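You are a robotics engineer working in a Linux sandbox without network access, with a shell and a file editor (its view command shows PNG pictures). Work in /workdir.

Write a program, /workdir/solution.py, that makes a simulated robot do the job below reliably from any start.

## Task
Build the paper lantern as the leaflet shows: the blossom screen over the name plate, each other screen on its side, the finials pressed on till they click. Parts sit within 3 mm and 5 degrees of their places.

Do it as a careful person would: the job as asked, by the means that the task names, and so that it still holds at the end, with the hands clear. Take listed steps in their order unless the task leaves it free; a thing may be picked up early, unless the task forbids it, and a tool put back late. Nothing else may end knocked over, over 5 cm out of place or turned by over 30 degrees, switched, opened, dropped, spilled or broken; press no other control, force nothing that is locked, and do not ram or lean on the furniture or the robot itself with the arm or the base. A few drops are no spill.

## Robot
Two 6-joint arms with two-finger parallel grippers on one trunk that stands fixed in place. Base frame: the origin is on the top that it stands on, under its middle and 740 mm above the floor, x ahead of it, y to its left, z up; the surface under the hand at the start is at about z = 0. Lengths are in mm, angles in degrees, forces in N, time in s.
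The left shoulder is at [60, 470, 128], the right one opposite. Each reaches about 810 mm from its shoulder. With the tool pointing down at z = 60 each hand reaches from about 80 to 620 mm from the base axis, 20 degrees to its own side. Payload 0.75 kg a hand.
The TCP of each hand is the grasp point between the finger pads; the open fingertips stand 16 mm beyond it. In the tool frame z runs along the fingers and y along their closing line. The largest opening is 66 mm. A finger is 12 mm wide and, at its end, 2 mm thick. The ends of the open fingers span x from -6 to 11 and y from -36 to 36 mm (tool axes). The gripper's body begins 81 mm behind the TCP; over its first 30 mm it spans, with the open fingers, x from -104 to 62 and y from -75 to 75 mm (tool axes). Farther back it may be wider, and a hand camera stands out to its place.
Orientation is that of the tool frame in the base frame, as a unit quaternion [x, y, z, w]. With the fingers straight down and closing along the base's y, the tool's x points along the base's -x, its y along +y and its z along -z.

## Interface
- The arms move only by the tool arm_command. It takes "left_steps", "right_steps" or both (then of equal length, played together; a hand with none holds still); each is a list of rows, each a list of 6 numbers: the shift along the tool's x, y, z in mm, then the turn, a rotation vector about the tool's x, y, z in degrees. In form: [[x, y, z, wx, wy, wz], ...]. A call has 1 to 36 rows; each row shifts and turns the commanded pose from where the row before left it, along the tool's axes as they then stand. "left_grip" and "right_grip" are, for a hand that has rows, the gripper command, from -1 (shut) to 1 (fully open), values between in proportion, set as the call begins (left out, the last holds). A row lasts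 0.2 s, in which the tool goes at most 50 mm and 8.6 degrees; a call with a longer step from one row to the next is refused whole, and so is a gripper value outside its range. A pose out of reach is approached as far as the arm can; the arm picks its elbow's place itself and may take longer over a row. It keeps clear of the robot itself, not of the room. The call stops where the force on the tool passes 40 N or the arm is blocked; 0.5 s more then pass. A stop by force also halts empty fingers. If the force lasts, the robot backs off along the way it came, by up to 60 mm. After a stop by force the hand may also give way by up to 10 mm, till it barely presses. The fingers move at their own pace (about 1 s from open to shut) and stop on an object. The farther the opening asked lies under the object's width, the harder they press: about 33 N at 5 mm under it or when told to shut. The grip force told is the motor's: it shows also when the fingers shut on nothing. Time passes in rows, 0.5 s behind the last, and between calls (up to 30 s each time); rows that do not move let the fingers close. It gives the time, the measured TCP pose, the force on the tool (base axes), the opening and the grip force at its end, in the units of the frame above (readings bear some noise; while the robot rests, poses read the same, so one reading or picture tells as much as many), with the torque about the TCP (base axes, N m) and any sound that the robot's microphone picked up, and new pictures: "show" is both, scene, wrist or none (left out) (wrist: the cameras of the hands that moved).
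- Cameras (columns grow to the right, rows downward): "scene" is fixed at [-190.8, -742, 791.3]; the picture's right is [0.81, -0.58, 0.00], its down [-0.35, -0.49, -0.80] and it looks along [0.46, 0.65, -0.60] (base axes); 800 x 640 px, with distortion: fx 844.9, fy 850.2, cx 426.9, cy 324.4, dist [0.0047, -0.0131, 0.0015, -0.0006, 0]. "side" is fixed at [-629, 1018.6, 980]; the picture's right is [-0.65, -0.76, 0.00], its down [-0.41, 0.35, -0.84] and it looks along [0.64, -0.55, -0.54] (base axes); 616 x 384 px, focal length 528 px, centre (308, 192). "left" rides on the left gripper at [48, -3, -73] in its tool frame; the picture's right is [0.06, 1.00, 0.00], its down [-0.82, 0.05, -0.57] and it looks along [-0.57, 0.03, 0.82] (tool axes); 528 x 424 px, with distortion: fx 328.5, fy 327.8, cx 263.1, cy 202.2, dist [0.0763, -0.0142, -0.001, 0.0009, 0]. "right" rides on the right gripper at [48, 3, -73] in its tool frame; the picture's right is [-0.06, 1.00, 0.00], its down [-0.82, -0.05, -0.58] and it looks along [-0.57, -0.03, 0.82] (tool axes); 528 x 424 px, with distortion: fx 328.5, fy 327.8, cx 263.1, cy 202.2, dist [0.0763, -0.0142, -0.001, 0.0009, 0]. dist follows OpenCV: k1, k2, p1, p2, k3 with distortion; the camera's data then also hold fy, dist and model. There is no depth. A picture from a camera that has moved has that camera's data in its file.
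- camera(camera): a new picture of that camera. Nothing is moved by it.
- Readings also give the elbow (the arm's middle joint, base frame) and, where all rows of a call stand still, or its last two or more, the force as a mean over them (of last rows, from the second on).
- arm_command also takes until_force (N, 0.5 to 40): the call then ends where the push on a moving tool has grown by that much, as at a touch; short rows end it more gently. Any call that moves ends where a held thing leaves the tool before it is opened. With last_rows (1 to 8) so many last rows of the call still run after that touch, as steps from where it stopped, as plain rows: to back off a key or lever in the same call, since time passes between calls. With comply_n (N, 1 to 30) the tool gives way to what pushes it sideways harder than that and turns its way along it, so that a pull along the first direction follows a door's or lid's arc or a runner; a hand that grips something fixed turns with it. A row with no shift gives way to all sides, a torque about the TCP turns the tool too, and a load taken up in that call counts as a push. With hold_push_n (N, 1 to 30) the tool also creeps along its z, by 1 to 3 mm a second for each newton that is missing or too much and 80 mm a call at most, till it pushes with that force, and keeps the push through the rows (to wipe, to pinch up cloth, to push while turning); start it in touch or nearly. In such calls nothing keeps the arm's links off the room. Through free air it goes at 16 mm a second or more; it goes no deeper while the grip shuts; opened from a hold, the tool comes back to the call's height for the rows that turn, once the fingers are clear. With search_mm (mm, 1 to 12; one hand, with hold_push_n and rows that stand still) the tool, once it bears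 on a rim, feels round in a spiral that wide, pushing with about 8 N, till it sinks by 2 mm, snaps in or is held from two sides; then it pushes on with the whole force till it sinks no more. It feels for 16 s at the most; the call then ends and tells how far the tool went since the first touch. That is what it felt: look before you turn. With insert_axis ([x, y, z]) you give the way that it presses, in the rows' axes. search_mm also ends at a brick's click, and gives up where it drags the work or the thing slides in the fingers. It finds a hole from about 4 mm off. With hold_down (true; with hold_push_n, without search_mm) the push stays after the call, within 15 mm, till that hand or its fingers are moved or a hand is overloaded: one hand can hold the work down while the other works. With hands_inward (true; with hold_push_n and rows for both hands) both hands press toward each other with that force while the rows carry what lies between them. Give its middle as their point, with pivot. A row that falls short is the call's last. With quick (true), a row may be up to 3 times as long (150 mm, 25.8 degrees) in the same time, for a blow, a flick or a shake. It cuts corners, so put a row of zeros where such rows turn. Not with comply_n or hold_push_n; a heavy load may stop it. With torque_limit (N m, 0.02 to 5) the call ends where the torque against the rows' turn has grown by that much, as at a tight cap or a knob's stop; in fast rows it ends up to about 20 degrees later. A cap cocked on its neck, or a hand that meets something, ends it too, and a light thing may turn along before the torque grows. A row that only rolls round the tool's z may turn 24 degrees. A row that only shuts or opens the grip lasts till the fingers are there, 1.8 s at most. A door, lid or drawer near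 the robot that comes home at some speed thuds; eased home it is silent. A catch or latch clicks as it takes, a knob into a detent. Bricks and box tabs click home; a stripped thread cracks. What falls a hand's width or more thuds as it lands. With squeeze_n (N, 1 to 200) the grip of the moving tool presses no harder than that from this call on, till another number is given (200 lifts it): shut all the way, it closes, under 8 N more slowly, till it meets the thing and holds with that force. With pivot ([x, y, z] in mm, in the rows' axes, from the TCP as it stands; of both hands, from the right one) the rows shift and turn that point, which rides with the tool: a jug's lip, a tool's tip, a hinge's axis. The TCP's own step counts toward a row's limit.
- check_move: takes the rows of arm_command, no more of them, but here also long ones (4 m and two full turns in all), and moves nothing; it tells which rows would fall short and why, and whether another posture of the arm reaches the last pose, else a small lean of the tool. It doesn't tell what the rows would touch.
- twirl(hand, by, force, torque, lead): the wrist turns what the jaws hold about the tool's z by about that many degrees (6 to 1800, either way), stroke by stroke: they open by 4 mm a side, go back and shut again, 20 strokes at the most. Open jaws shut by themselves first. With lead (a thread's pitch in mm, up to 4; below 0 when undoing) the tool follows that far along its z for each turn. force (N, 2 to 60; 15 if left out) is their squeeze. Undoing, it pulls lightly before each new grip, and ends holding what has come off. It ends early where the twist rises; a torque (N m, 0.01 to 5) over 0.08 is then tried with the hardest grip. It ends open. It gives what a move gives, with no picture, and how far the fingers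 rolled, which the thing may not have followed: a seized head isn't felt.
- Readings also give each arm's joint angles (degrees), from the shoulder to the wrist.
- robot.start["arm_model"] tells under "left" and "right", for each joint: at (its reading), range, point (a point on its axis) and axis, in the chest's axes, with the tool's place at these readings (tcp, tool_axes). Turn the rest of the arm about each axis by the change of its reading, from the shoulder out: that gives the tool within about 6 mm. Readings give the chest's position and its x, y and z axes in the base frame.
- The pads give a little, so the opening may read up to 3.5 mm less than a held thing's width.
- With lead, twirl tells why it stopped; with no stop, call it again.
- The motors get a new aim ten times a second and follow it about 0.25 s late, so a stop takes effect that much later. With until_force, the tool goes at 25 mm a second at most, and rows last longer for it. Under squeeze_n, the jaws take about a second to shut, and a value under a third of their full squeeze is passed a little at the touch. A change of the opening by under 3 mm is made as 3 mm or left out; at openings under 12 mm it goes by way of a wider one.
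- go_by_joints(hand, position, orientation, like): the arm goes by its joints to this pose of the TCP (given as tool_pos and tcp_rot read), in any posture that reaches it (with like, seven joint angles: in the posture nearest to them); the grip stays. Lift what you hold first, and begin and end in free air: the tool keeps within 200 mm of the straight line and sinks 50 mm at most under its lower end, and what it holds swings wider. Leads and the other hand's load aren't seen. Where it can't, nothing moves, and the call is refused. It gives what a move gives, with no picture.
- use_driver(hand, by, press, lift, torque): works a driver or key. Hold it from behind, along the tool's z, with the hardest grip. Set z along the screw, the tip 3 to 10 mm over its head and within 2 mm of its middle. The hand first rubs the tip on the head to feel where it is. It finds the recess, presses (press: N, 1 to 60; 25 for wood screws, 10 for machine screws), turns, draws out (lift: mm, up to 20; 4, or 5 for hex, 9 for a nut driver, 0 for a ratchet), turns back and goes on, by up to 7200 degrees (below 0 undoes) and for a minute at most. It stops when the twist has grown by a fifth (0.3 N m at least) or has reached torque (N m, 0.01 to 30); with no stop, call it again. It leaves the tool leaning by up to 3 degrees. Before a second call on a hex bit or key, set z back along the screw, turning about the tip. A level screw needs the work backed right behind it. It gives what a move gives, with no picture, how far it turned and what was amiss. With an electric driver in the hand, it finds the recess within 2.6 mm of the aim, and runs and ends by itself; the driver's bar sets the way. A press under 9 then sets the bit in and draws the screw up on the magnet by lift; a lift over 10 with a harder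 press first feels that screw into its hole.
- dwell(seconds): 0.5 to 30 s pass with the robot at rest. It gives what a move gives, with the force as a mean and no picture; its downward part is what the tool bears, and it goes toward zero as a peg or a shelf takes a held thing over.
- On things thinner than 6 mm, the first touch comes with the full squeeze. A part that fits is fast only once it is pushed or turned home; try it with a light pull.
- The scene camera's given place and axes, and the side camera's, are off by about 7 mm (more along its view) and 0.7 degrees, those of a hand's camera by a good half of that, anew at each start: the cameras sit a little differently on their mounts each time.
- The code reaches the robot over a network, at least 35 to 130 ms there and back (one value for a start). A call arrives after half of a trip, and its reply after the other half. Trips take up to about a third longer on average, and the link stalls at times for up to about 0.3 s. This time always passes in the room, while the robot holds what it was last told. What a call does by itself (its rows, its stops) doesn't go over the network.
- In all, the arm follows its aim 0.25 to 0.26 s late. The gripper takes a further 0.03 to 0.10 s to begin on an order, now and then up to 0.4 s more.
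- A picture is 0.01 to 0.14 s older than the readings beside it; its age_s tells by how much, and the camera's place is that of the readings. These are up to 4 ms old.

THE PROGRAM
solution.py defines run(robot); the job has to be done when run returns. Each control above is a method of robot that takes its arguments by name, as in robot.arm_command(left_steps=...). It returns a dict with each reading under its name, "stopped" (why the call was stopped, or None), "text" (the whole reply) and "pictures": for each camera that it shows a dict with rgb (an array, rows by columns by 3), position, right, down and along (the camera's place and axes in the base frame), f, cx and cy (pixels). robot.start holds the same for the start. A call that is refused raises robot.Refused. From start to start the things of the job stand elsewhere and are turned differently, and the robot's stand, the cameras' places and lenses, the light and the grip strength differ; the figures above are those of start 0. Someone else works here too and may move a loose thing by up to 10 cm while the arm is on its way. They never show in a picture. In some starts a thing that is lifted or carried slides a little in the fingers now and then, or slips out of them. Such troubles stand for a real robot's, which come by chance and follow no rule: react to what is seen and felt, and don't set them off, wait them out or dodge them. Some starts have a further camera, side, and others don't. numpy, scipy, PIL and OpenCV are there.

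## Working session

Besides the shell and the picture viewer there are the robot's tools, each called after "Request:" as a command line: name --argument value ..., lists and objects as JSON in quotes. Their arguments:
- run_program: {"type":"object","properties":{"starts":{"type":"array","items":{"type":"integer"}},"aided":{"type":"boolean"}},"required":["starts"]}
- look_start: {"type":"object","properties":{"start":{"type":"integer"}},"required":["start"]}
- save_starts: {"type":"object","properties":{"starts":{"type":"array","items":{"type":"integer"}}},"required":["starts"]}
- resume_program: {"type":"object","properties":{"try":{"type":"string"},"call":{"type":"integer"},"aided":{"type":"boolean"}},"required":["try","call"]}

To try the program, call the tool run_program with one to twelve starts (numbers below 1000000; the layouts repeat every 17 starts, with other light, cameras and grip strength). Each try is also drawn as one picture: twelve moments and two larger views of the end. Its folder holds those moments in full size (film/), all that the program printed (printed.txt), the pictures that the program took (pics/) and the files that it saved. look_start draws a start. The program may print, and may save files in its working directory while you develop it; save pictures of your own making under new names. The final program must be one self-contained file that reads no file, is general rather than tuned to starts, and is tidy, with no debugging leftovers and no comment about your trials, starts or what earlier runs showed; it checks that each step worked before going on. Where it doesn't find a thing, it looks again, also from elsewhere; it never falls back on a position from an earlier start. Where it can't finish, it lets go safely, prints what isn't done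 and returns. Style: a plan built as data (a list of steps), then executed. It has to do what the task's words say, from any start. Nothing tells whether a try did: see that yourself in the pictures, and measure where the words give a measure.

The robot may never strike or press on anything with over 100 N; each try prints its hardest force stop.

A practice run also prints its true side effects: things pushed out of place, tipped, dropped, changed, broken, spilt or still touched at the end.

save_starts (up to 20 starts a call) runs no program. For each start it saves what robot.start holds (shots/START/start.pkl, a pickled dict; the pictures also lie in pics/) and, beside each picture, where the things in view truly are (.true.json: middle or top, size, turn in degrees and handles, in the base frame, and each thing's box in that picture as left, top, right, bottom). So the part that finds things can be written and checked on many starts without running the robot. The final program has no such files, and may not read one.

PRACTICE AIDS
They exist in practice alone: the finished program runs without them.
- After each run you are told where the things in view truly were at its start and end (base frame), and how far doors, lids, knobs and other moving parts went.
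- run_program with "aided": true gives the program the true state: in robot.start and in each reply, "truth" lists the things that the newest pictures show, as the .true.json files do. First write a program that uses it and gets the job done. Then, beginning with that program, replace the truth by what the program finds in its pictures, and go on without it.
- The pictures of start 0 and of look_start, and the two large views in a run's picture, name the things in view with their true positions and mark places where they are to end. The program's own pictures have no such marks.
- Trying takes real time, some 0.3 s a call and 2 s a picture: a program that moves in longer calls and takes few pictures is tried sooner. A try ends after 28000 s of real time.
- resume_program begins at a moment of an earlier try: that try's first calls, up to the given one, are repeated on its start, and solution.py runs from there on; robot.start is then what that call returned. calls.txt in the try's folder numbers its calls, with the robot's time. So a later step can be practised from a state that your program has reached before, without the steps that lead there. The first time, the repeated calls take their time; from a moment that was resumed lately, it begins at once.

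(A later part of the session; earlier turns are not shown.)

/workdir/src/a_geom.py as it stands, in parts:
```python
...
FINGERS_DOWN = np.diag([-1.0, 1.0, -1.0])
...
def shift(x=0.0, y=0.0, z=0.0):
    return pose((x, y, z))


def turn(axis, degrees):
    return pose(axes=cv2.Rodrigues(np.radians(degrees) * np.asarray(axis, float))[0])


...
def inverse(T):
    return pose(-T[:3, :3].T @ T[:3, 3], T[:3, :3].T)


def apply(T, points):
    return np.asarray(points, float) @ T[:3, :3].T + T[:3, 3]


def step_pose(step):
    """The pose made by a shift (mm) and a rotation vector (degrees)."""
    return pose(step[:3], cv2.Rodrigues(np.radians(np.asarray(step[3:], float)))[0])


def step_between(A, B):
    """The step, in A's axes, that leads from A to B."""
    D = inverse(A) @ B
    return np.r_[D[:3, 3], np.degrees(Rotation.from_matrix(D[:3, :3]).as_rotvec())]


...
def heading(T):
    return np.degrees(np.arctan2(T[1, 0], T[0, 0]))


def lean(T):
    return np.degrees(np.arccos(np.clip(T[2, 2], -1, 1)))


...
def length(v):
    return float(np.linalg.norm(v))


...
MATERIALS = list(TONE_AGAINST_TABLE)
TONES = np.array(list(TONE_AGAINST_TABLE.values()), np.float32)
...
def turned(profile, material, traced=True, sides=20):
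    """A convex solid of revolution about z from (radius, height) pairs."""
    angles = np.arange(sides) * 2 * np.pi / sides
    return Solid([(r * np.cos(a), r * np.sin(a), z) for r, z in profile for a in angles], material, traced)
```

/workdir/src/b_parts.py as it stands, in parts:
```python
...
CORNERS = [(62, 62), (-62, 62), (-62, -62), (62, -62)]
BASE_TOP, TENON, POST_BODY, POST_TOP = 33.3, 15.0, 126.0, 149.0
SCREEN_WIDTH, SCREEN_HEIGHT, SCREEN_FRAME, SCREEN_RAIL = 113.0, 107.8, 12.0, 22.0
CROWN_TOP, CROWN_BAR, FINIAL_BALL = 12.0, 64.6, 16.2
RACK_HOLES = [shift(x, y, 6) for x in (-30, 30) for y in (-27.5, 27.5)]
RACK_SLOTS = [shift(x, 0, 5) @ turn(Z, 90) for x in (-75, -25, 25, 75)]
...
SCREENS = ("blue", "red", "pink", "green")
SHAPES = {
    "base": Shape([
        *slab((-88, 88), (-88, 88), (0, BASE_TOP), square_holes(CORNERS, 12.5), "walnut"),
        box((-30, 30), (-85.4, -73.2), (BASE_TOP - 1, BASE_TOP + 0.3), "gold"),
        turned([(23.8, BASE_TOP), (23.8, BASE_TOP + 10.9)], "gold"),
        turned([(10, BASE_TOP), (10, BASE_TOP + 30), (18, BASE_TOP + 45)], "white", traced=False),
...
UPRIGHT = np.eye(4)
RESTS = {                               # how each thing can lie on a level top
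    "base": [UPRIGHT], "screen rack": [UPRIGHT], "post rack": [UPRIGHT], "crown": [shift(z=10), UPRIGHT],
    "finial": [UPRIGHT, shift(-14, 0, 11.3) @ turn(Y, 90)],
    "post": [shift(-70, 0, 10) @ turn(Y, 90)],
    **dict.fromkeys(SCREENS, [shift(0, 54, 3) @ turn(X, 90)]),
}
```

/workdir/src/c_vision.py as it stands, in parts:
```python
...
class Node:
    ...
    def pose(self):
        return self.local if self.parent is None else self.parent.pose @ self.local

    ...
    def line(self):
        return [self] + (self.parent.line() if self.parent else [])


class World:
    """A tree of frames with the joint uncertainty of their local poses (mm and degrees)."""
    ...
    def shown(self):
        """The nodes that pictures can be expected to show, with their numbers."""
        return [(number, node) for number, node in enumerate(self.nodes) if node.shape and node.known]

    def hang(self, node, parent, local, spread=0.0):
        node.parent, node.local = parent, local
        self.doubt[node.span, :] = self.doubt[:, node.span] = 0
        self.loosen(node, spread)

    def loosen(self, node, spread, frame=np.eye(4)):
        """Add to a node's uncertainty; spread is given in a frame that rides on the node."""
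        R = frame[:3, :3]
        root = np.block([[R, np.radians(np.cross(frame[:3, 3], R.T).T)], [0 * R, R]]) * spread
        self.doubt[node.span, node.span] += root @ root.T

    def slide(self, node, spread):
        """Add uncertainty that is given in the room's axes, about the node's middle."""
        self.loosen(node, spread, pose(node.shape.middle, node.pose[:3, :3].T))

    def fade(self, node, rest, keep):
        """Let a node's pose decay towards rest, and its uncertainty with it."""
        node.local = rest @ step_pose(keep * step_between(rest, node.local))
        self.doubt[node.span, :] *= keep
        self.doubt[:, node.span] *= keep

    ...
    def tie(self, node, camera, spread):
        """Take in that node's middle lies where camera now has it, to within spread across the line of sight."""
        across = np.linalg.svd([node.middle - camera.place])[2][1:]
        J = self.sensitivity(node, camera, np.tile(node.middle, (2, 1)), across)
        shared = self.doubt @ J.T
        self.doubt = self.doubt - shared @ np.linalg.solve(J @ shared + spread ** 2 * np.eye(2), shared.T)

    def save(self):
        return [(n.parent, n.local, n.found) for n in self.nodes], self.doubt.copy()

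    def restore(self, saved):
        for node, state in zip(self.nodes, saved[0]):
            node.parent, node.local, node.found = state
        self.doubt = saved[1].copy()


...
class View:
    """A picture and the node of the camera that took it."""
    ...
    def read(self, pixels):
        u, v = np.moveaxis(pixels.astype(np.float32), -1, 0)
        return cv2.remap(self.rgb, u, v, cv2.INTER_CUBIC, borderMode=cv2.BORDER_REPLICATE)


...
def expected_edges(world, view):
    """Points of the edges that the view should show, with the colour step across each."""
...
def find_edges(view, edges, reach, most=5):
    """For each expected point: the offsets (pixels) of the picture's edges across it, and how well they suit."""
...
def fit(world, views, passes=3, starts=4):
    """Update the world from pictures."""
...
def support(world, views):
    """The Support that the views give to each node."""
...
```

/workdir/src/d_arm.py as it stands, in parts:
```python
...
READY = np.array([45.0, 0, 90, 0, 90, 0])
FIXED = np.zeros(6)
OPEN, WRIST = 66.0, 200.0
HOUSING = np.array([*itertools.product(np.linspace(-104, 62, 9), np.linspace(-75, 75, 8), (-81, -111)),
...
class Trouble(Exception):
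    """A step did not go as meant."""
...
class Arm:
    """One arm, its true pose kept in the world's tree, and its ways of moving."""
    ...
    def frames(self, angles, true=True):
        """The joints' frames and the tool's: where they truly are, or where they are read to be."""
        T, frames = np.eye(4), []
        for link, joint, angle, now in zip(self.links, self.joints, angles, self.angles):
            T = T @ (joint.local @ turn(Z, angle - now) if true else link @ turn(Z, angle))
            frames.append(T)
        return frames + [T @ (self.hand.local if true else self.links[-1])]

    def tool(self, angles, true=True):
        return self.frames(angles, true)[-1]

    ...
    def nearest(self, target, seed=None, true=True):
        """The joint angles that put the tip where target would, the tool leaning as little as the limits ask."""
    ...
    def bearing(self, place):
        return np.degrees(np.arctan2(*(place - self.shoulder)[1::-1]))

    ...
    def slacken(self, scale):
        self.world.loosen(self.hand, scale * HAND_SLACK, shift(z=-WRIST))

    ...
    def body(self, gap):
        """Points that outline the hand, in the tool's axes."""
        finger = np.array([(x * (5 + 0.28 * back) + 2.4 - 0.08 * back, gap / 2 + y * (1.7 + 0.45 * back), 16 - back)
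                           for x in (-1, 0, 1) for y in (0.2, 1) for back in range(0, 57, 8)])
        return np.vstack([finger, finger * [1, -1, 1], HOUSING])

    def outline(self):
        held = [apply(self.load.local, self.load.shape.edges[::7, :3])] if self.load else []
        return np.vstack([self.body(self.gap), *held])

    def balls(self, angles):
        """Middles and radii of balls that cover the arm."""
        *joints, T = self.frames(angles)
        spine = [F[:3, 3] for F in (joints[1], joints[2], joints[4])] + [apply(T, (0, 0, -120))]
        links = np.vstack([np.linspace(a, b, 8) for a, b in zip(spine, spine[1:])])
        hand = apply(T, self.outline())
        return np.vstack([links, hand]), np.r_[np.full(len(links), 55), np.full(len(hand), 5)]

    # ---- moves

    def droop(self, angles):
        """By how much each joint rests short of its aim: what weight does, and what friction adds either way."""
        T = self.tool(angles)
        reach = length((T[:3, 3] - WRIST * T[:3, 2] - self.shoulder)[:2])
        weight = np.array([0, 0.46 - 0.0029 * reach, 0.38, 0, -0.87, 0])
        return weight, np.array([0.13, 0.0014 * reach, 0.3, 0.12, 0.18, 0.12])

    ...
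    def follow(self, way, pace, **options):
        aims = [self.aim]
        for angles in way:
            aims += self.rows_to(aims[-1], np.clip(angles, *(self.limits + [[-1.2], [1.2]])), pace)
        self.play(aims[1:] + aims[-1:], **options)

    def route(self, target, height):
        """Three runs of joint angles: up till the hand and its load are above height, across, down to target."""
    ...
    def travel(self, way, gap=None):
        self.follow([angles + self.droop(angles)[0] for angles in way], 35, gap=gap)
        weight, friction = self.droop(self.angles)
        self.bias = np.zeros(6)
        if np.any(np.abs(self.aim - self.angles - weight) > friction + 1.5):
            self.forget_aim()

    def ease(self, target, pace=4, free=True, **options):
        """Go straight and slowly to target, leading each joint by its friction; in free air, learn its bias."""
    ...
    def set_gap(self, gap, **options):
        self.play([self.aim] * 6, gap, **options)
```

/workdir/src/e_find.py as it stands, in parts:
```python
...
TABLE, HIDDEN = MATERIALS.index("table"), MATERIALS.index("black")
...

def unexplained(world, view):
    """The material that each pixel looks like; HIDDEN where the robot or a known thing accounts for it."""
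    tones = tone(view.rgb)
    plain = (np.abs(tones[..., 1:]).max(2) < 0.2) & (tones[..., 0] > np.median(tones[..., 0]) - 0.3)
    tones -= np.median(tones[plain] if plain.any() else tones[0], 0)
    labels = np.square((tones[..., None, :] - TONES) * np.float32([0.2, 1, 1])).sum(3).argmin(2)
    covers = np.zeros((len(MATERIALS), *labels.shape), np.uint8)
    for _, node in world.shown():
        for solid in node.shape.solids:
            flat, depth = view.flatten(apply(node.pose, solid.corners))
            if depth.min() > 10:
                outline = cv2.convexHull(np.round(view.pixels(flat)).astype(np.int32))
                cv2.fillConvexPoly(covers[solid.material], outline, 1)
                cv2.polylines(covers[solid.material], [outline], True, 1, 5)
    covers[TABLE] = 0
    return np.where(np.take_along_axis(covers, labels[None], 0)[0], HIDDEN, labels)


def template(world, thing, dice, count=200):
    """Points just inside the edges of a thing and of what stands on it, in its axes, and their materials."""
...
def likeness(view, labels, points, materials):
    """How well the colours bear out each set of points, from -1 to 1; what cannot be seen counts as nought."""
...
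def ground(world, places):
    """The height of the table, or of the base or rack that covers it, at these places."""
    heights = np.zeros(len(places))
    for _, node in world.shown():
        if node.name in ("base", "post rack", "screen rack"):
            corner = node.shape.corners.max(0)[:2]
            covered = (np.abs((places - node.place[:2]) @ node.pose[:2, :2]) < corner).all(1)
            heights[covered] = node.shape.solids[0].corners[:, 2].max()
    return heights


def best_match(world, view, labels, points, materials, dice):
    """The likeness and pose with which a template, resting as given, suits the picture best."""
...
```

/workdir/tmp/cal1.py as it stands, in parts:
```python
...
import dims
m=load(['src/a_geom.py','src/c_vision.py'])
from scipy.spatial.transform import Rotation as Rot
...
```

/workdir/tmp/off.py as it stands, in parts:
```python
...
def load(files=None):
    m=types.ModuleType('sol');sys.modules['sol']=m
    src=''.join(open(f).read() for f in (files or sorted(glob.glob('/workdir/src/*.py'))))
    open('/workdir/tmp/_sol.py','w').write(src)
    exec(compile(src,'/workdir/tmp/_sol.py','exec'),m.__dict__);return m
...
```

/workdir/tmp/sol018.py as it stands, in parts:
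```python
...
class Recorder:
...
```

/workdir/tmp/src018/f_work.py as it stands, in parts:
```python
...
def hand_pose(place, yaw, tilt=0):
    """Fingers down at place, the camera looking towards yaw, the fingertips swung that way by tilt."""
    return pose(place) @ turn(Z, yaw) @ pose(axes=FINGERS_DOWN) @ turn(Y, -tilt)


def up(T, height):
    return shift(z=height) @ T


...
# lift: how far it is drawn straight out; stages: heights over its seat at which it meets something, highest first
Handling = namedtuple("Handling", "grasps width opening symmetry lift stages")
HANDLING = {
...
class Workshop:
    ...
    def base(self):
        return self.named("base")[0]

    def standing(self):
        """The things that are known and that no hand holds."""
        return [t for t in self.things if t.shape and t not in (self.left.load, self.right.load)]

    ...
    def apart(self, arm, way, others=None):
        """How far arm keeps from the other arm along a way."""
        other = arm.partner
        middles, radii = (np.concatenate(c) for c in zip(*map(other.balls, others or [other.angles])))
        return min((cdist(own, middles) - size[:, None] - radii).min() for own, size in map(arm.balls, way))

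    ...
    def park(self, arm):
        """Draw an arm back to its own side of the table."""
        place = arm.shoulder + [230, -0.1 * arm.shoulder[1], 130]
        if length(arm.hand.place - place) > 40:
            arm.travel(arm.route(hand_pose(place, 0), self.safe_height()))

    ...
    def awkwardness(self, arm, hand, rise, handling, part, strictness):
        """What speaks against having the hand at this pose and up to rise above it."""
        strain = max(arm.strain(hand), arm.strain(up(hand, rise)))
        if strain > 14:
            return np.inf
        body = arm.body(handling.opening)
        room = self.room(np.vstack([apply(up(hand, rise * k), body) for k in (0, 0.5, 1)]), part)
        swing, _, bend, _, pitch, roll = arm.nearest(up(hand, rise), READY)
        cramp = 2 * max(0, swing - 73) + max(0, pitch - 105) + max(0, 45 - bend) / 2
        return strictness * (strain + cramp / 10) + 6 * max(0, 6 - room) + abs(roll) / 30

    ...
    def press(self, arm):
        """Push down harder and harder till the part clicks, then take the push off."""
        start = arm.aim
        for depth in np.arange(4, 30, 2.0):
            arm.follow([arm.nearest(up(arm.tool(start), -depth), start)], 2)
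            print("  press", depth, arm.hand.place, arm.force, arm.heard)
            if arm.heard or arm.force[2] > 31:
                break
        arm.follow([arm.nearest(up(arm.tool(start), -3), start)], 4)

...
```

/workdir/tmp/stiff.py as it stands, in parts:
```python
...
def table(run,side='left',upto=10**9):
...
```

```bash
cd /workdir && rm src/f_work.py && cat > src/f_bench.py <<'E'


# ---------------------------------------------------------------- looking and getting about

FLAT = np.array([1.0, 1, 0, 0, 0, 0.6])                 # the ways a thing can move on the table
SLIDING = np.array([1.0, 0.1, 1, 0.3, 0.8, 0.2])        # the ways it can move between the pads
SEATED = np.array([0.5, 0.5, 0.5, 1, 1, 0.5])           # the ways it can move in its seat
ELBOW_ROOM = 25.0                                       # what the arms keep between them
LOOKOUTS = [(230, -230), (220, -30), (220, 130), (340, 300), (400, -130),
            (110, -280), (400, 100), (130, 260), (380, -380)]

Stance = namedtuple("Stance", "swing tilt distance")    # of a camera towards what it looks at
FROM_ABOVE, FROM_THE_SIDE = Stance(0, 10, 340), Stance(0, 45, 230)


def hand_pose(place, yaw, tilt=0):
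    """Fingers down at place, the camera looking towards yaw, the fingertips swung that way by tilt."""
    return pose(place) @ turn(Z, yaw) @ pose(axes=FINGERS_DOWN) @ turn(Y, -tilt)


def evidence(seen):
    return sum(backing.evidence for backing in seen.values())


class Bench:
    """The arms, what is known of the things on the table, and the ways of learning more."""

    def __init__(self, robot):
        self.world, self.things, self.dice = World(), [], np.random.default_rng(1)
        self.arms = self.left, self.right = [Arm(robot, self.world, side) for side in ("left", "right")]
        self.left.partner, self.right.partner = self.right, self.left
        self.base = self.add("base")
        screen_rack, post_rack = self.add("screen rack"), self.add("post rack")
        for colour, slot in zip(SCREENS, RACK_SLOTS):
            self.add(colour, screen_rack, slot)
        for hole in RACK_HOLES:
            self.add("post", post_rack, hole)
        self.crown = self.add("crown")
        for _ in CORNERS:
            self.add("finial")
        self.trunk = self.world.add("trunk", None, UPRIGHT, FIXED, SHAPES["trunk"])
        self.views, self.seen, self.setbacks = [], {}, 0
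        for arm in self.arms:
            fit(self.world, [View(robot.start["pictures"][arm.side], arm.camera)], starts=8)

    def add(self, name, rack=None, slot=UPRIGHT):
        thing = self.world.add(name, rack, slot, 0.6 * SEATED, SHAPES[name])
        thing.found = rack is not None
        self.things.append(thing)
        return thing

    def named(self, *names):
        return [thing for thing in self.things if thing.name in names]

    def standing(self):
        """The things that are known and that no hand holds."""
        return [t for t in (*self.things, self.trunk) if t.known and t not in (self.left.load, self.right.load)]

    def whim(self):
        """A little chance in a choice, so that a step that failed is tried in another way."""
        return self.dice.exponential(self.setbacks)

    # ---- room to move

    def room(self, points, ignore=None):
        """How far points keep from the table and all that stands on it."""
        least = min(90.0, points[:, 2].min() + 4)
        for thing in self.standing():
            local, corners = apply(inverse(thing.pose), points), thing.shape.corners
            margin = max(least, 0)
            local = local[((local > corners.min(0) - margin) & (local < corners.max(0) + margin)).all(1)]
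            if thing is not ignore and len(local):
                least = min(least, *(solid.distance(local).min() for solid in thing.shape.solids))
        return least

    def clearance(self, arm, angles):
        links, hand = arm.bulk(angles)
        return min(self.room(links) - LINK_RADIUS, self.room(hand))

    def apart(self, arm, way, others=None):
        """How far arm keeps from the other arm along a way."""
        other = arm.partner
        middles, radii = (np.concatenate(c) for c in zip(*map(other.balls, others or [other.angles])))
        return min((cdist(own, middles) - size[:, None] - radii).min() for own, size in map(arm.balls, way))

    def way_to(self, arm, target):
        """Joint angles that lead over everything to target; a load is kept low where there is room."""
        highest = max(POST_TOP + 6, *(apply(t.pose, t.shape.corners)[:, 2].max() for t in self.standing()))
        for height in [45, 100] * bool(arm.load) + [highest + 22]:
            rise, across, fall = arm.route(target, height)
            if height > highest or all(self.clearance(arm, angles) > 22 for angles in across):
                return rise + across + fall

    def go(self, arm, target, gap=None):
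        way = self.way_to(arm, target)
        if self.apart(arm, way) < ELBOW_ROOM:
            self.park(arm.partner)
        arm.travel(way, gap)

    def park(self, arm):
        """Draw an arm back to its own side of the table."""
        place = arm.shoulder + [230, -0.1 * arm.shoulder[1], 130]
        if length(arm.hand.place - place) > 40:
            arm.travel(self.way_to(arm, hand_pose(place, 0)))

    def watch(self, arm, point, stance, across=None, drop=0):
        """Bring arm's camera to where it sees point, as near to stance as there is room for.

        It looks square to the direction across if it can, and the other hand stays free to sink by drop.
        """
        other = arm.partner
        others = other.line(other.angles, up(other.hand.pose, -drop), 40) if drop else []
        options = []
        for swing, tilt, distance in itertools.product(range(-80, 81, 20), range(5, 56, 10), range(230, 391, 40)):
            T = hand_pose((0, 0, 0), arm.bearing(point) + swing, tilt)
            sight = (T @ turn(Y, -16))[:3, 2]
            T[:3, 3] = point - distance * sight - apply(T, arm.camera.local[:3, 3])
            cost = (np.abs(np.subtract(stance, (swing, tilt, distance))) / [30, 10, 30]).sum() + 0.3 * self.whim()
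            cost += 6 * (self.room(point - np.outer(np.arange(40, 220, 8), sight)) <= 0)
            options.append((cost + (0 if across is None else 6 * abs(sight @ across)), T))
        for _, T in sorted(options, key=lambda option: option[0])[:150]:
            if self.room(apply(T, arm.outline())) > 30 and arm.strain(T) < 1:
                way = self.way_to(arm, T)
                if self.apart(arm, way) < ELBOW_ROOM and not other.load:
                    self.park(other)
                if min(self.apart(arm, way), self.apart(arm, way[-1:], others)) > ELBOW_ROOM:
                    arm.travel(way, None if arm.load else OPEN)
                    return True
        return False

    # ---- following known things

    def allow_for(self, thing, scale):
        """Allow for how a thing may have moved since the last look."""
        if thing in (self.left.load, self.right.load):
            self.world.loosen(thing, 0.7 * scale * SLIDING, inverse(thing.local))
        elif thing.parent is not None:
            self.world.loosen(thing, 0.07 * scale * SEATED)
        elif "rack" not in thing.name:
            self.world.slide(thing, 0.3 * scale * FLAT)

    def lose(self, thing):
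        self.world.hang(thing, None, thing.pose)
        thing.found = False

    def look(self, *arms):
        """Take pictures and bring the world up to date; what is no longer in its place is looked for in them."""
        world, known = self.world, [thing for thing in self.things if thing.known]
        self.views = [arm.view() for arm in arms]
        for thing in known:
            self.allow_for(thing, 1)
        before = world.save()
        fit(world, self.views, starts=6)
        self.seen = support(world, self.views)
        doubtful = [thing for thing in known if self.seen[thing].evidence < -3]
        if doubtful:
            first, seen = world.save(), self.seen
            world.restore(before)
            for arm in arms:
                arm.slacken(2)
            for thing in doubtful:
                self.allow_for(thing, 8)
            fit(world, self.views, starts=14)
            self.seen = support(world, self.views)
            if evidence(self.seen) < evidence(seen) + 16:
                world.restore(first)
                self.seen = seen
        gone = [thing for thing in doubtful if thing.parent is None and "rack" not in thing.name
                and self.seen[thing].evidence < -len(thing.shape.edges) ** 0.5 / 4 and self.seen[thing].share < 0.2]
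        for thing in gone:
            self.lose(thing)
        if gone:
            self.detect()

    # ---- finding things

    def recognise(self, thing, view, labels):
        """Match a thing by its colours, and take it as found if its edges bear the match out."""
        world = self.world
        points, materials = template(world, thing, self.dice)
        before, best = world.save(), None
        for rank, rest in enumerate(RESTS[thing.name]):
            score, place = best_match(world, view, labels, apply(rest, points), materials, self.dice)
            for quarter in (0, 90)[:(score > 0.25) * (1 + (thing.name == "post rack"))]:
                world.hang(thing, None, place @ rest @ turn(Z, quarter))
                world.slide(thing, (30, 30, 0, 0, 0, 5))
                world.tie(thing, view.camera, 2.5)
                thing.found = True
                fit(world, self.views, starts=10)
                seen = support(world, self.views)
                merit = evidence({n: s for n, s in seen.items() if thing in n.line()}) * (1 - 0.1 * rank)
                if seen[thing].expected > 12 and seen[thing].share > 0.65 and (best is None or merit > best[0]):
                    best = merit, world.save(), seen
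                world.restore(before)
        if best:
            world.restore(best[1])
            self.seen = best[2]
        return thing.found

    def detect(self):
        """Look through the newest pictures for all that is missing, the large things first."""
        for view in self.views:
            labels, absent = None, set()
            for thing in self.things:
                if not thing.found and thing.name not in absent:
                    labels = unexplained(self.world, view) if labels is None else labels
                    if self.recognise(thing, view, labels):
                        labels = None
                    else:
                        absent.add(thing.name)

    def look_at(self, point, stance):
        """Look at a point with whichever arm can."""
        for arm in sorted(self.arms, key=lambda arm: length(arm.shoulder - point)):
            if self.watch(arm, point, stance):
                self.look(arm)
                self.detect()
                return True
        return False

    def search(self, things, spots, swings=(0, 60, -60)):
        """Look at one spot after another, and again from other sides, till the things are found."""
        for swing, spot in itertools.product(swings, spots):
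            if all(thing.known for thing in things):
                break
            self.look_at(np.r_[spot, 0.0], FROM_ABOVE._replace(swing=swing))

    def orient(self, things):
        """Look at things from several sides till it is plain by how many quarters each is turned."""
        tally = np.zeros((len(things), 4))
        for swing in (30, -30, 70, -70, 0):
            if not self.look_at(np.mean([thing.middle for thing in things], 0), Stance(swing, 25, 270)):
                continue
            for quarter in range(4):
                seen = support(self.world, self.views)
                for row, thing in zip(tally, things):
                    row[quarter] += seen[thing].evidence
                    thing.local = thing.local @ turn(Z, 90)
            for row, thing in zip(tally, things):
                self.world.spin(thing, turn(Z, 90 * row.argmax()))
                row[:] = np.roll(row, -row.argmax())
            if (tally[:, 0] - tally[:, 1:].max(1)).min() > 24:
                return
        raise Trouble(f"cannot see which way the {things[0].name} is turned")

    def sort_screens(self):
        """Tell by their colours which screen stands in which slot of the rack."""
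        screens, (rack,) = self.named(*SCREENS), self.named("screen rack")
        rail = np.linspace((-50, 0, SCREEN_HEIGHT - 3), (50, 0, SCREEN_HEIGHT - 3), 40)
        rails = np.array([apply(rack.pose @ slot, rail) for slot in RACK_SLOTS])
        for swing in (0, 40, -40):
            if not self.look_at(rack.place + 100 * Z, FROM_ABOVE._replace(swing=swing, distance=270)):
                continue
            view, labels = self.views[0], materials_in(self.views[0])
            scores = np.array([likeness(view, labels, rails, MATERIALS.index(screen.name)) for screen in screens])
            if scores.max(1).min() > 0.3 and len(set(scores.argmax(1))) == len(screens):
                for screen, slot in zip(screens, scores.argmax(1)):
                    self.world.hang(screen, rack, RACK_SLOTS[slot], 0.6 * SEATED)
                return
        raise Trouble("cannot tell the screens apart")
E
cat > src/g_build.py <<'E'


# ---------------------------------------------------------------- taking and putting

def finial_grasp(yaw, tilt, depth):
    """A grasp of the dome, whose middle lies depth beyond the grasp point."""
    return hand_pose((0, 0, FINIAL_BALL), yaw, tilt) @ shift(-1.5, 0, -depth)


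# grasps, lying: hand poses in the part's axes, for when it stands and when it lies
# width, opening: finger gaps; symmetry: the turn after which the part is alike
# lift: how far it is drawn straight out; stages: heights over its seat at which it meets something, highest first
Handling = namedtuple("Handling", "grasps lying width opening symmetry lift stages")
HANDLING = {
    "post": Handling(
        [hand_pose((0, 0, 108), yaw, tilt) for yaw in range(0, 360, 90) for tilt in (0, 8, -8, 16, -16, 24, -24)],
        [], 20, 36, 360, 25, [TENON]),
    "crown": Handling(
        [turn(Z, side) @ hand_pose((0, CROWN_BAR, 18), yaw, tilt)
         for side in range(0, 360, 90) for yaw in (0, 180) for tilt in (0, 12)],
        [], 28.7, 44, 90, 25, [POST_TOP - POST_BODY]),
    "finial": Handling(
        [finial_grasp(yaw, tilt, 7) for yaw in range(0, 360, 20) for tilt in (0, 10, -10, 20, -20, 30)],
        [finial_grasp(0, 55, 9.5), finial_grasp(0, 90, 8), finial_grasp(180, -90, 8)],
        22.8, 38, 20, 25, [POST_TOP - POST_BODY - CROWN_TOP]),
    **dict.fromkeys(SCREENS, Handling(
        [turn(Z, yaw) @ hand_pose((-along, 0, SCREEN_HEIGHT - 2), 0, tilt)
         for yaw in (0, 180) for along in (18, 28) for tilt in (10, 18, 26, 34, 42)],
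        [], 6, 26, 180, 30, [POST_TOP - TENON, POST_BODY - TENON])),
}
LAMP_HOLDER = Handling([hand_pose((0, 0, BASE_TOP + 19.5), yaw) for yaw in range(0, 360, 30)],
                       [], 47.6, OPEN, 360, 70, [0])
BETWEEN_ARMS = np.array([380.0, 0.0])                   # where both hands reach the table with ease
MOST_PUSH = 29.0                                        # N, on a finial

# host: what the part is put on, or None for the table; seat: the part's pose there
Move = namedtuple("Move", "cost arm part grasp host seat")


def is_lying(part):
    return lean(part.pose) > 45


def on(host, seat):
    return seat if host is None else host.pose @ seat


class Builder(Bench):
    """The steps of the job."""

    def __init__(self, robot):
        super().__init__(robot)
        self.mounted, self.move, self.origin = {}, None, None

    def loose(self, name):
        return [part for part in self.named(name) if part not in self.mounted]

    # ---- choosing a move

    def awkwardness(self, arm, hand, rise, opening, part, strictness):
        """What speaks against having the hand at this pose and up to rise above it."""
        strain = max(arm.strain(hand), arm.strain(up(hand, rise)))
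        if strain > 14:
            return np.inf
        room = self.room(np.vstack([apply(up(hand, rise * k), arm.body(opening)) for k in (0, 0.5, 1)]), part)
        swing, _, bend, _, pitch, roll = arm.nearest(up(hand, rise), READY)
        cramp = 2 * max(0, swing - 73) + max(0, pitch - 105) + max(0, 45 - bend) / 2
        return strictness * (strain + cramp / 10) + (6 * max(0, 6 - room) if room > -2 else np.inf) + abs(roll) / 30

    def best_move(self, arm, part, host, seats, limit=np.inf):
        """The easiest way for arm to bring part to one of the seats, if there is one that costs less than limit."""
        handling, costs = HANDLING[part.name], {}

        def putting(hand):
            key = (np.round(hand, 2) + 0.0).tobytes()
            if key not in costs:
                rise = handling.stages[0] + 16 if host else handling.lift
                costs[key] = self.awkwardness(arm, hand, rise, handling.opening, part, 12)
            return costs[key]

        best = Move(limit, *[None] * 5)
        for grasp in sorted(handling.lying if is_lying(part) else handling.grasps, key=lambda grasp: -lean(grasp)):
            cost = (180 - lean(part.pose @ grasp)) / 3 + self.whim()
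            if cost < best.cost:
                cost += self.awkwardness(arm, part.pose @ grasp, handling.lift, handling.opening, part, 2)
            if cost < best.cost:
                seat = min(seats, key=lambda seat: putting(on(host, seat) @ grasp))
                cost += putting(on(host, seat) @ grasp)
                if cost < best.cost:
                    best = Move(cost, arm, part, grasp, host, seat)
        return best

    def free_spots(self, part):
        """Free places on the table that both hands reach, the handiest first."""
        spots = [BETWEEN_ARMS + (x, y) for x in range(-120, 61, 30) for y in range(-90, 91, 30)]
        spots = [spot for spot in spots if self.room(np.array([[*spot, 45]]), part) > 46]
        return [shift(*spot) for spot in sorted(spots, key=lambda spot: length(spot - BETWEEN_ARMS))[:3]]

    def next_move(self, name, host, seat):
        """Straight to the seat if that is easy; else to stand on the table, or to lie there more handily."""
        parts = [part for part in self.loose(name) if part.known]
        turns = [turn(Z, degrees) for degrees in range(0, 360, HANDLING[name].symmetry)]
        best = Move(np.inf, *[None] * 5)
        for part in parts:
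            best = min(best, self.best_move(self.left, part, host, [seat @ T for T in turns], best.cost), key=cost_of)
        if name == "finial":
            for (rest, detour), part, arm in itertools.product(zip(RESTS[name], (25, 90)), parts, self.arms[::-1]):
                if is_lying(part) or rest is UPRIGHT and length(part.place - self.left.shoulder) > 500:
                    seats = [spot @ T @ rest for spot in self.free_spots(part) for T in turns]
                    move = self.best_move(arm, part, None, seats, best.cost - detour)
                    best = min(best, move._replace(cost=move.cost + detour), key=cost_of)
        if best.arm is None:
            raise Trouble(f"sees no way to take a {name}")
        return best

    # ---- taking

    def holds(self, arm, handling):
        return handling.width - 3.8 < arm.gap < handling.width + 2.5

    def confirm(self, part, planned):
        """Make sure that the last look showed part where and as the move was planned."""
        if part.known and part.parent is None and self.seen[part].share < 0.7:
            self.lose(part)
            self.detect()
        if part.known and self.seen[part].share < 0.4:
            self.lose(part)
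        if not part.known or length(step_between(planned, part.pose)) > 15:
            raise Trouble(f"the {part.name} is not where it was")

    def close_on(self, arm, part, grasp, handling):
        """Come down on a part, guided by the hand's camera, and shut the fingers."""
        planned = part.pose
        self.go(arm, up(part.pose @ grasp, 75), handling.opening)
        self.look(arm)
        if self.seen[part].expected > 12 or not part.known:
            self.confirm(part, planned)
        arm.ease(up(part.pose @ grasp, 38), 12)
        self.look(arm)
        self.confirm(part, planned)
        arm.ease(up(part.pose @ grasp, 20), 8)
        arm.ease(up(part.pose @ grasp, 8), 6)
        arm.ease(part.pose @ grasp, free=False)
        arm.set_gap(0)
        if not self.holds(arm, handling):
            arm.set_gap(handling.opening)
            raise Trouble(f"the fingers missed the {part.name}")

    def take(self, move):
        _, arm, part, grasp, _, _ = move
        handling = HANDLING[part.name]
        self.close_on(arm, part, grasp, handling)
        self.move, self.origin, arm.load = move, (part.parent, part.local), part
        offset = step_between(arm.hand.pose, part.pose @ grasp) * [1, 0, 1, 0, 1, 0]
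        self.world.hang(part, arm.hand, step_pose(offset) @ inverse(grasp))
        self.world.loosen(part, (1, 0.6, 1, 1.5, 1.5, 1.2), grasp)
        arm.ease(up(arm.hand.pose, handling.lift), 6, free=False)
        self.look(arm)

    # ---- putting

    def hand_over(self, arm, host, seat, height):
        """The hand's pose with its load that high over the seat."""
        if not self.holds(arm, HANDLING[arm.load.name]):
            raise Trouble(f"the {arm.load.name} has slipped out")
        return up(on(host, seat) @ inverse(arm.load.local), height)

    def let_go(self, arm, host, local, spread):
        part = arm.load
        arm.set_gap(HANDLING[part.name].opening)
        self.world.hang(part, host, local)
        self.world.slide(part, spread)
        arm.load = self.move = None
        arm.ease(up(arm.hand.pose, 55), 10, free=False)

    def put_down(self, arm, host, seat):
        self.go(arm, self.hand_over(arm, host, seat, 38))
        self.look(arm)
        for height in (26, 14, 6, 1.5, -0.5):
            arm.ease(self.hand_over(arm, host, seat, height), free=height > 0)
        self.let_go(arm, host, seat, 1.5 * FLAT)
        self.look(arm)

    def insert(self, arm, host, seat):
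        """Lower what arm holds into its seat, watched by both hands' cameras."""
        part, watcher = arm.load, arm.partner
        stages = HANDLING[part.name].stages

        def bring(height, **options):
            arm.ease(self.hand_over(arm, host, seat, height), **options)

        def miss():
            return step_between(on(host, seat), part.pose)

        arm.heard = ""
        self.go(arm, self.hand_over(arm, host, seat, stages[0] + 30))
        self.watch(watcher, up(on(host, seat), stages[-1])[:3, 3], FROM_THE_SIDE,
                   on(host, seat)[:3, 0] if part.name in SCREENS else None, stages[0] + 30)
        self.allow_for(part, 4)
        self.look(arm, watcher)
        bring(stages[0] + 16)
        for stage in stages:
            for height in (9, 4.5, 3, 2.5, 2):
                bring(stage + height)
                self.look(arm, watcher)
                if height < 5 and length(miss()[:2]) < 0.9:
                    break
        entry, end = stages[-1] - 8, 3 if part.name == "finial" else 0
        for number, height in enumerate(np.linspace(entry, end, int((entry - end + 15) / 16) + 1)):
            bring(height, free=False)
            if miss()[2] > height + 4.5:
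                raise Trouble(f"the {part.name} does not go in")
            if number % 3 == 0 and height > 4:
                self.look(arm, watcher)
        clicked = part.name != "finial" or self.press(arm)
        self.let_go(arm, host, inverse(host.pose) @ part.pose, (1, 1, 1.5, 1, 1, 1))
        for neighbour in self.mounted:
            self.allow_for(neighbour, 6)
        self.look(arm, watcher)
        if not clicked or not self.sits(part, host, seat):
            raise Trouble(f"the {part.name} is not home")

    def press(self, arm):
        """Push down harder and harder till the part clicks, then take the push off."""
        start = arm.aim
        for depth in np.arange(5, 65, 2.5):
            arm.follow([arm.nearest(up(arm.tool(start), -depth), start)], 2.6)
            if "snap" in arm.heard or arm.force[2] > MOST_PUSH:
                break
        arm.follow([arm.nearest(up(arm.tool(start), -3), start)], 5)
        return "snap" in arm.heard

    def sits(self, part, host, seat):
        miss = step_between(on(host, seat), part.pose)
        return part.known and length(miss[:3]) < 3 and length(miss[3:5]) < 5

    # ---- the steps

    def survey(self):
        """Find everything, tell the screens apart and see how the base and the posts are turned."""
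        large = self.named("base", "screen rack", "post rack", "crown")
        self.search(large, LOOKOUTS)
        for thing in large:
            if not thing.known:
                raise Trouble(f"cannot find the {thing.name}")
        self.sort_screens()
        self.orient([self.base])
        self.orient(self.named("post"))

    def look_over(self, name):
        """Check where the loose parts of a kind are now, and search for those that are missing."""
        parts = self.loose(name)
        self.look_at(np.mean([part.place for part in parts], 0) * [1, 1, 0], FROM_ABOVE)
        for part in parts:
            spots = sorted([part.place[:2], *LOOKOUTS], key=lambda spot: length(spot - part.place[:2]))
            self.search([part], spots, (0,) if any(other.known for other in parts) else (0, 60, -60))

    def mount(self, name, host_name, seat):
        """Bring a part of that name to its seat, by way of the table if need be."""
        (host,) = self.named(host_name)
        for _ in range(5):
            if self.move is None:
                if not all(part.known for part in self.loose(name)) and self.setbacks:
                    self.look_over(name)
                self.take(self.next_move(name, host, seat))
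            move = self.move
            if move.host is not None:
                self.insert(move.arm, host, move.seat)
                self.mounted[move.part] = host, move.seat
                return
            self.put_down(move.arm, None, move.seat)
        raise Trouble(f"cannot get a {name} to hand")

    def inspect(self):
        """Look at the lantern from both sides."""
        for arm in self.arms:
            self.watch(arm, self.base.place + 120 * Z, Stance(0, 35, 310))
        self.look(*self.arms)
        for part, (host, seat) in self.mounted.items():
            if not self.sits(part, host, seat):
                raise Trouble(f"a {part.name} is not in its place")

    def recover(self):
        """After a setback: note what has left the fingers and lift the hands out of the work."""
        self.setbacks += 1
        for arm in self.arms:
            arm.set_gap(None)
            if arm.load and not self.holds(arm, HANDLING[arm.load.name]):
                arm.set_gap(HANDLING[arm.load.name].opening)
                self.lose(arm.load)
                arm.load = self.move = None
            if self.room(apply(arm.hand.pose, arm.outline())) < 25:
                arm.ease(up(arm.hand.pose, 30), 8, free=False)

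    def stand_back(self):
        """Put back what is still held and draw both arms away."""
        for arm in self.arms:
            if arm.load:
                self.put_down(arm, *self.origin)
            self.park(arm)
E
cat > src/h_plan.py <<'E'


# ---------------------------------------------------------------- the plan

Step = namedtuple("Step", "title action arguments")
POST_FOOT = BASE_TOP - TENON
ATTEMPTS = 5


def post_step(corner):
    """The grooves of a post face along the two sides that meet at its corner."""
    seat = shift(*CORNERS[corner], POST_FOOT) @ turn(Z, 180 + 90 * corner)
    return Step(f"set a post at corner {corner + 1}", Builder.mount, ("post", "base", seat))


def screen_step(colour, picture, side):
    """Sides are named as seen from the name plate."""
    quarter = ("right", "back", "left", "front").index(side)
    seat = turn(Z, 90 * quarter) @ shift(CORNERS[0][0], 0, BASE_TOP) @ turn(Z, 90)
    return Step(f"slide in the {picture} screen at the {side}", Builder.mount, (colour, "base", seat))


def finial_steps(corner):
    seat = shift(*CORNERS[corner], CROWN_TOP)
    return [Step("look over the finials", Builder.look_over, ("finial",)),
            Step(f"press on a finial at corner {corner + 1}", Builder.mount, ("finial", "crown", seat))]


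PLAN = [
    Step("find the parts", Builder.survey, ()),
    *(post_step(corner) for corner in (0, 3, 1, 2)),
    screen_step("blue", "snowflake", "left"),
    screen_step("red", "leaf", "back"),
    screen_step("pink", "blossom", "front"),
    screen_step("green", "bamboo", "right"),
    Step("lay on the crown", Builder.mount, ("crown", "base", shift(z=POST_FOOT + POST_BODY))),
    *(step for corner in range(4) for step in finial_steps(corner)),
    Step("check the lantern", Builder.inspect, ()),
]


def carry_out(builder, step, setbacks):
    """Try a step till it has worked; tells whether it has."""
    builder.setbacks = 0
    for attempt in range(ATTEMPTS):
        try:
            if attempt:
                builder.recover()
            step.action(builder, *step.arguments)
            return True
        except setbacks as trouble:
            print(f"{step.title}: {trouble}")
    return False


def run(robot):
    builder, setbacks = Builder(robot), (Trouble, robot.Refused)
    left_to_do = list(itertools.dropwhile(lambda step: carry_out(builder, step, setbacks), PLAN))
    last = Step("draw the hands clear", Builder.stand_back, ())
    left_to_do += [] if carry_out(builder, last, setbacks) else [last]
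    print("Not done: " + "; ".join(step.title for step in left_to_do) if left_to_do else "The lantern is built.")
E
python3 - <<'E'
def sub(f,a,b,n=1):
    s=open(f).read();assert s.count(a)>=1,(f,a);open(f,'w').write(s.replace(a,b,n))
sub('src/g_build.py','def is_lying(part):','def cost_of(move):\n    return move.cost\n\n\ndef is_lying(part):')
sub('src/c_vision.py','    def fade(self','''    def spin(self, node, T):
        """Turn a node about its own origin, its uncertainty with it."""
        R = np.kron(np.eye(2), T[:3, :3])
        node.local = node.local @ T
        self.doubt[node.span, :] = R.T @ self.doubt[node.span, :]
        self.doubt[:, node.span] = self.doubt[:, node.span] @ R

    def fade(self''')
sub('src/e_find.py','''def unexplained(world, view):
    """The material that each pixel looks like; HIDDEN where the robot or a known thing accounts for it."""
''','''def materials_in(view):
    """The material that each pixel looks like; the robot's black parts count as HIDDEN."""
''')
sub('src/e_find.py','''    labels = np.square((tones[..., None, :] - TONES) * np.float32([0.2, 1, 1])).sum(3).argmin(2)
''','''    return np.square((tones[..., None, :] - TONES) * np.float32([0.2, 1, 1])).sum(3).argmin(2)


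def unexplained(world, view):
    """The materials in a picture, HIDDEN where a known thing accounts for them."""
    labels = materials_in(view)
''')
s=open('src/d_arm.py').read()
i=s.index('    def balls(');j=s.index('    # ---- moves')
s=s[:i]+'''    def bulk(self, angles):
        """Points along the middles of the links, and points that outline the hand and its load."""
        *joints, T = self.frames(angles)
        spine = [F[:3, 3] for F in (joints[1], joints[2], joints[4])] + [apply(T, (0, 0, -120))]
        return np.vstack([np.linspace(a, b, 8) for a, b in zip(spine, spine[1:])]), apply(T, self.outline())

    def balls(self, angles):
        """Middles and radii of balls that cover the arm."""
        links, hand = self.bulk(angles)
        return np.vstack([links, hand]), np.r_[np.full(len(links), LINK_RADIUS), np.full(len(hand), 5)]

'''+s[j:]
s=s.replace("OPEN, WRIST = 66.0, 200.0","OPEN, WRIST, LINK_RADIUS = 66.0, 200.0, 55.0")
open('src/d_arm.py','w').write(s)
E
cat > tmp/dev.py <<'E'


import pickle,time,os
np.set_printoptions(precision=2,suppress=True,linewidth=200)
_print=print
def log(*a):
    with open('log.txt','a') as f: _print(*a,file=f)
def print(*a): log('>>>',*a);_print(*a)
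def overlay(world,view,sc=2):
    e=expected_edges(world,view)
    o,s=find_edges(view,e,np.full(len(e.owner),4.))
    ok=((np.abs(o)<1.2)&(s>.15)).any(1)
    im=cv2.resize((255*(np.clip(view.rgb,0,255)/255)**.75).astype('u1')[...,::-1].copy(),None,fx=sc,fy=sc,interpolation=cv2.INTER_CUBIC)
    for p,k in zip(e.pixel,ok):
        cv2.circle(im,tuple(np.round(((p+.5)*sc-.5)*16).astype(int)),16,(0,255,0) if k else (255,0,255),-1,cv2.LINE_AA,4)
    return im
def _wrap(cls,name,after=None,before=None):
    f=getattr(cls,name)
    def g(s,*a,**k):
        if before: before(s,*a,**k)
        r=f(s,*a,**k)
        if after: after(s,r,*a,**k)
        return r
    g.__name__=name;setattr(cls,name,g)
def _n(s): return s.left.robot.count
def _seen(s): return ' '.join(f'{t.name[:8]}:{a}/{b:.2f}' for t,(a,b) in s.seen.items() if a>5 and t.name!='finger')
def _draw(s):
    for v in s.views: cv2.imwrite(f'o{_n(s):03d}_{"left" if v.camera is s.left.camera else "right"}.jpg',overlay(s.world,v))
def _looked(s,r,*arms):
    log('look',_n(s),''.join(a.side[0] for a in arms),_seen(s));_draw(s);m=getattr(s,'move',None)
    if m: log('    miss',step_between(on(m.host,m.seat),m.part.pose),'inhand',step_between(np.eye(4),m.part.local@m.grasp),m.arm.gap,m.arm.force)
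_wrap(Bench,'look',_looked)
def _rec(s,r,t,v,l):
    if r: log('found',t.name,t.middle,round(heading(t.pose)),round(lean(t.pose)),_seen(s));_draw(s)
_wrap(Bench,'recognise',_rec)
_wrap(Bench,'lose',None,lambda s,t:log('LOSE',_n(s),t.name,t.middle,s.seen.get(t)))
_wrap(Bench,'watch',lambda s,r,arm,p,*a,**k:log('watch',arm.side,r,p,arm.hand.place,round(180-lean(arm.hand.pose))))
_wrap(Bench,'orient',lambda s,r,ts:log('oriented',[(t.name,np.round(t.place[:2]),round(heading(t.pose))) for t in ts]))
_wrap(Builder,'next_move',lambda s,m,*a:log('MOVE',_n(s),m.part.name,m.arm.side,round(m.cost,1),'from',m.part.place,'tilt',round(180-lean(m.part.pose@m.grasp)),'to',on(m.host,m.seat)[:3,3]))
_wrap(Builder,'close_on',lambda s,r,arm,part,grasp,h:log('  closed',_n(s),step_between(part.pose@grasp,arm.hand.pose),arm.gap))
_wrap(Builder,'press',lambda s,r,arm:log('  pressed',_n(s),r))
_wrap(Builder,'sits',lambda s,r,part,host,seat:log('SITS',part.name,r,step_between(on(host,seat),part.pose)))
def flat_pose(x,y,z,a): return shift(x,y,z)@turn(Z,a)
def offs(arm): return np.array([heading(inverse(l@turn(Z,a))@j.local) for l,a,j in zip(arm.links,arm.angles,arm.joints)])
class _P(pickle.Pickler):
    def persistent_id(s,o):
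        if isinstance(o,Recorder): return 'robot'
        if isinstance(o,type) and globals().get(o.__name__) is o: return 'c:'+o.__name__
        for k,v in SHAPES.items():
            if o is v: return 's:'+k
def dump_state(shop,extra=None):
    v,shop.views=shop.views,[]
    _P(open(f'state{_n(shop)}.pkl','wb')).dump((shop,extra));shop.views=v
def load_state(f,robot):
    class U(pickle.Unpickler):
        def persistent_load(s,k): return robot if k=='robot' else globals()[k[2:]] if k[0]=='c' else SHAPES[k[2:]]
    return U(open(f,'rb')).load()
_carry=carry_out
def carry_out(b,step,sb):
    i=next((i for i,s in enumerate(PLAN) if s is step),-1)
    log('=====',_n(b),i,step.title,round(time.process_time()));dump_state(b,i);return _carry(b,step,sb)
_run=run
def run(robot): _run(Recorder(robot))
E
cat > tmp/e8.py <<'E'
PLAN=PLAN[:1]
E
tmp/mk.sh tmp/dev.py tmp/e8.py
```

```text
(no output)
```

Request:
run_program --starts '[0,3,12]' --aided true

```text
start 0: the program ran to its end; ended at 184 s after 68 calls; force stops 0; side effects: none; picture: runs/019_start0/film.png
truly, at the start (base frame, mm): lantern base middle [178.0, 100.0, 54.0], turned -102.0 degrees; grooved post middle [185.0, 343.0, 81.0], turned -90.0 degrees; grooved post middle [245.0, 342.0, 81.0], turned 0.0 degrees; grooved post middle [185.0, 288.0, 81.0], turned -90.0 degrees; grooved post middle [245.0, 288.0, 81.0], turned 180.0 degrees; pink blossom screen middle [250.0, -95.0, 59.0], turned -90.0 degrees; green bamboo screen middle [150.0, -95.0, 59.0], turned -90.0 degrees; red leaf screen middle [300.0, -95.0, 59.0], turned -90.0 degrees; blue snowflake screen middle [200.0, -95.0, 59.0], turned -90.0 degrees; crown frame middle [376.0, 335.0, 16.0], turned -68.0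 degrees; finial middle [84.0, -111.0, 16.0], turned 144.0 degrees; finial middle [92.0, -251.0, 16.0], turned 173.0 degrees; finial middle [188.0, -207.0, 16.0], turned 150.0 degrees; finial middle [174.0, -292.0, 16.0], turned 179.0 degrees
truly, at the end (base frame, mm): lantern base middle [178.0, 100.0, 54.0], turned -102.0 degrees; grooved post middle [185.0, 343.0, 81.0], turned -90.0 degrees; grooved post middle [245.0, 342.0, 81.0], turned 0.0 degrees; grooved post middle [185.0, 288.0, 81.0], turned -90.0 degrees; grooved post middle [245.0, 288.0, 81.0], turned 180.0 degrees; pink blossom screen middle [250.0, -95.0, 59.0], turned -90.0 degrees; green bamboo screen middle [150.0, -95.0, 59.0], turned -90.0 degrees; red leaf screen middle [300.0, -95.0, 59.0], turned -90.0 degrees; blue snowflake screen middle [200.0, -95.0, 59.0], turned -90.0 degrees; crown frame middle [376.0, 335.0, 16.0], turned -68.0 degrees; finial middle [84.0, -111.0, 16.0], turned 144.0 degrees; finial middle [92.0, -251.0, 16.0], turned 173.0 degrees; finial middle [188.0, -207.0, 16.0], turned 150.0 degrees; finial middle [174.0, -292.0, 16.0], turned 179.0 degrees; lantern leaflet middle [609.0, 540.0, 133.0], turned -90.0 degrees
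find the parts: cannot see which way the post is turned
find the parts: cannot see which way the post is turned
find the parts: cannot see which way the post is turned
The lantern is built.

start 3: the program ran to its end; ended at 142 s after 50 calls; force stops 0; side effects: none; picture: runs/019_start3/film.png
truly, at the start (base frame, mm): lantern base middle [250.0, 71.0, 54.0], turned -82.0 degrees; grooved post middle [185.0, 292.0, 81.0], turned -90.0 degrees; grooved post middle [245.0, 292.0, 81.0], turned 0.0 degrees; grooved post middle [185.0, 237.0, 81.0], turned -90.0 degrees; grooved post middle [245.0, 237.0, 81.0], turned 180.0 degrees; pink blossom screen middle [250.0, -145.0, 59.0], turned -90.0 degrees; green bamboo screen middle [150.0, -145.0, 59.0], turned -90.0 degrees; red leaf screen middle [300.0, -145.0, 59.0], turned -90.0 degrees; blue snowflake screen middle [200.0, -145.0, 59.0], turned -90.0 degrees; crown frame middle [380.0, 285.0, 16.0], turned -91.0 degrees; finial middle [210.0, -276.0, 16.0], turned 170.0 degrees; finial middle [173.0, -319.0, 16.0], turned -167.0 degrees; finial middle [312.0, -246.0, 16.0], turned 174.0 degrees; finial middle [296.0, -341.0, 16.0], turned 163.0 degrees; lantern leaflet middle [595.0, 460.0, 133.0], turned -88.0 degrees
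truly, at the end (base frame, mm): lantern base middle [250.0, 71.0, 54.0], turned -82.0 degrees; grooved post middle [185.0, 292.0, 81.0], turned -90.0 degrees; grooved post middle [245.0, 292.0, 81.0], turned 0.0 degrees; grooved post middle [185.0, 237.0, 81.0], turned -90.0 degrees; grooved post middle [245.0, 237.0, 81.0], turned 180.0 degrees; pink blossom screen middle [250.0, -145.0, 59.0], turned -90.0 degrees; green bamboo screen middle [150.0, -145.0, 59.0], turned -90.0 degrees; red leaf screen middle [300.0, -145.0, 59.0], turned -90.0 degrees; blue snowflake screen middle [200.0, -145.0, 59.0], turned -90.0 degrees; crown frame middle [380.0, 285.0, 16.0], turned -91.0 degrees; finial middle [210.0, -276.0, 16.0], turned 170.0 degrees; finial middle [173.0, -319.0, 16.0], turned -167.0 degrees; finial middle [312.0, -246.0, 16.0], turned 174.0 degrees; finial middle [296.0, -341.0, 16.0], turned 163.0 degrees; lantern leaflet middle [595.0, 460.0, 133.0], turned -88.0 degrees
find the parts: cannot see which way the post is turned
find the parts: cannot see which way the post is turned
The lantern is built.

start 12: the program ran to its end; ended at 183 s after 68 calls; force stops 0; side effects: none; picture: runs/019_start12/film.png
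truly, at the start (base frame, mm): lantern base middle [194.0, 72.0, 54.0], turned -80.0 degrees; grooved post middle [185.0, 292.0, 81.0], turned -90.0 degrees; grooved post middle [245.0, 292.0, 81.0], turned 0.0 degrees; grooved post middle [185.0, 237.0, 81.0], turned -90.0 degrees; grooved post middle [245.0, 237.0, 81.0], turned 180.0 degrees; pink blossom screen middle [250.0, -145.0, 59.0], turned -90.0 degrees; green bamboo screen middle [150.0, -145.0, 59.0], turned -90.0 degrees; red leaf screen middle [300.0, -145.0, 59.0], turned -90.0 degrees; blue snowflake screen middle [200.0, -145.0, 59.0], turned -90.0 degrees; crown frame middle [390.0, 285.0, 16.0], turned -93.0 degrees; finial middle [97.0, -182.0, 16.0], turned -170.0 degrees; finial middle [403.0, -147.0, 16.0], turned -177.0 degrees; finial middle [335.0, -282.0, 16.0], turned 159.0 degrees; lantern leaflet middle [593.0, 489.0, 133.0], turned -89.0 degrees
truly, at the end (base frame, mm): lantern base middle [194.0, 72.0, 54.0], turned -80.0 degrees; grooved post middle [185.0, 292.0, 81.0], turned -90.0 degrees; grooved post middle [245.0, 292.0, 81.0], turned 0.0 degrees; grooved post middle [185.0, 237.0, 81.0], turned -90.0 degrees; grooved post middle [245.0, 237.0, 81.0], turned 180.0 degrees; pink blossom screen middle [250.0, -145.0, 59.0], turned -90.0 degrees; green bamboo screen middle [150.0, -145.0, 59.0], turned -90.0 degrees; red leaf screen middle [300.0, -145.0, 59.0], turned -90.0 degrees; blue snowflake screen middle [200.0, -145.0, 59.0], turned -90.0 degrees; crown frame middle [390.0, 285.0, 16.0], turned -93.0 degrees; finial middle [97.0, -182.0, 16.0], turned -170.0 degrees; finial middle [403.0, -147.0, 16.0], turned -177.0 degrees; finial middle [335.0, -282.0, 16.0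], turned 159.0 degrees; lantern leaflet middle [593.0, 489.0, 133.0], turned -89.0 degrees
find the parts: cannot see which way the post is turned
find the parts: cannot see which way the post is turned
find the parts: cannot see which way the post is turned
The lantern is built.
```

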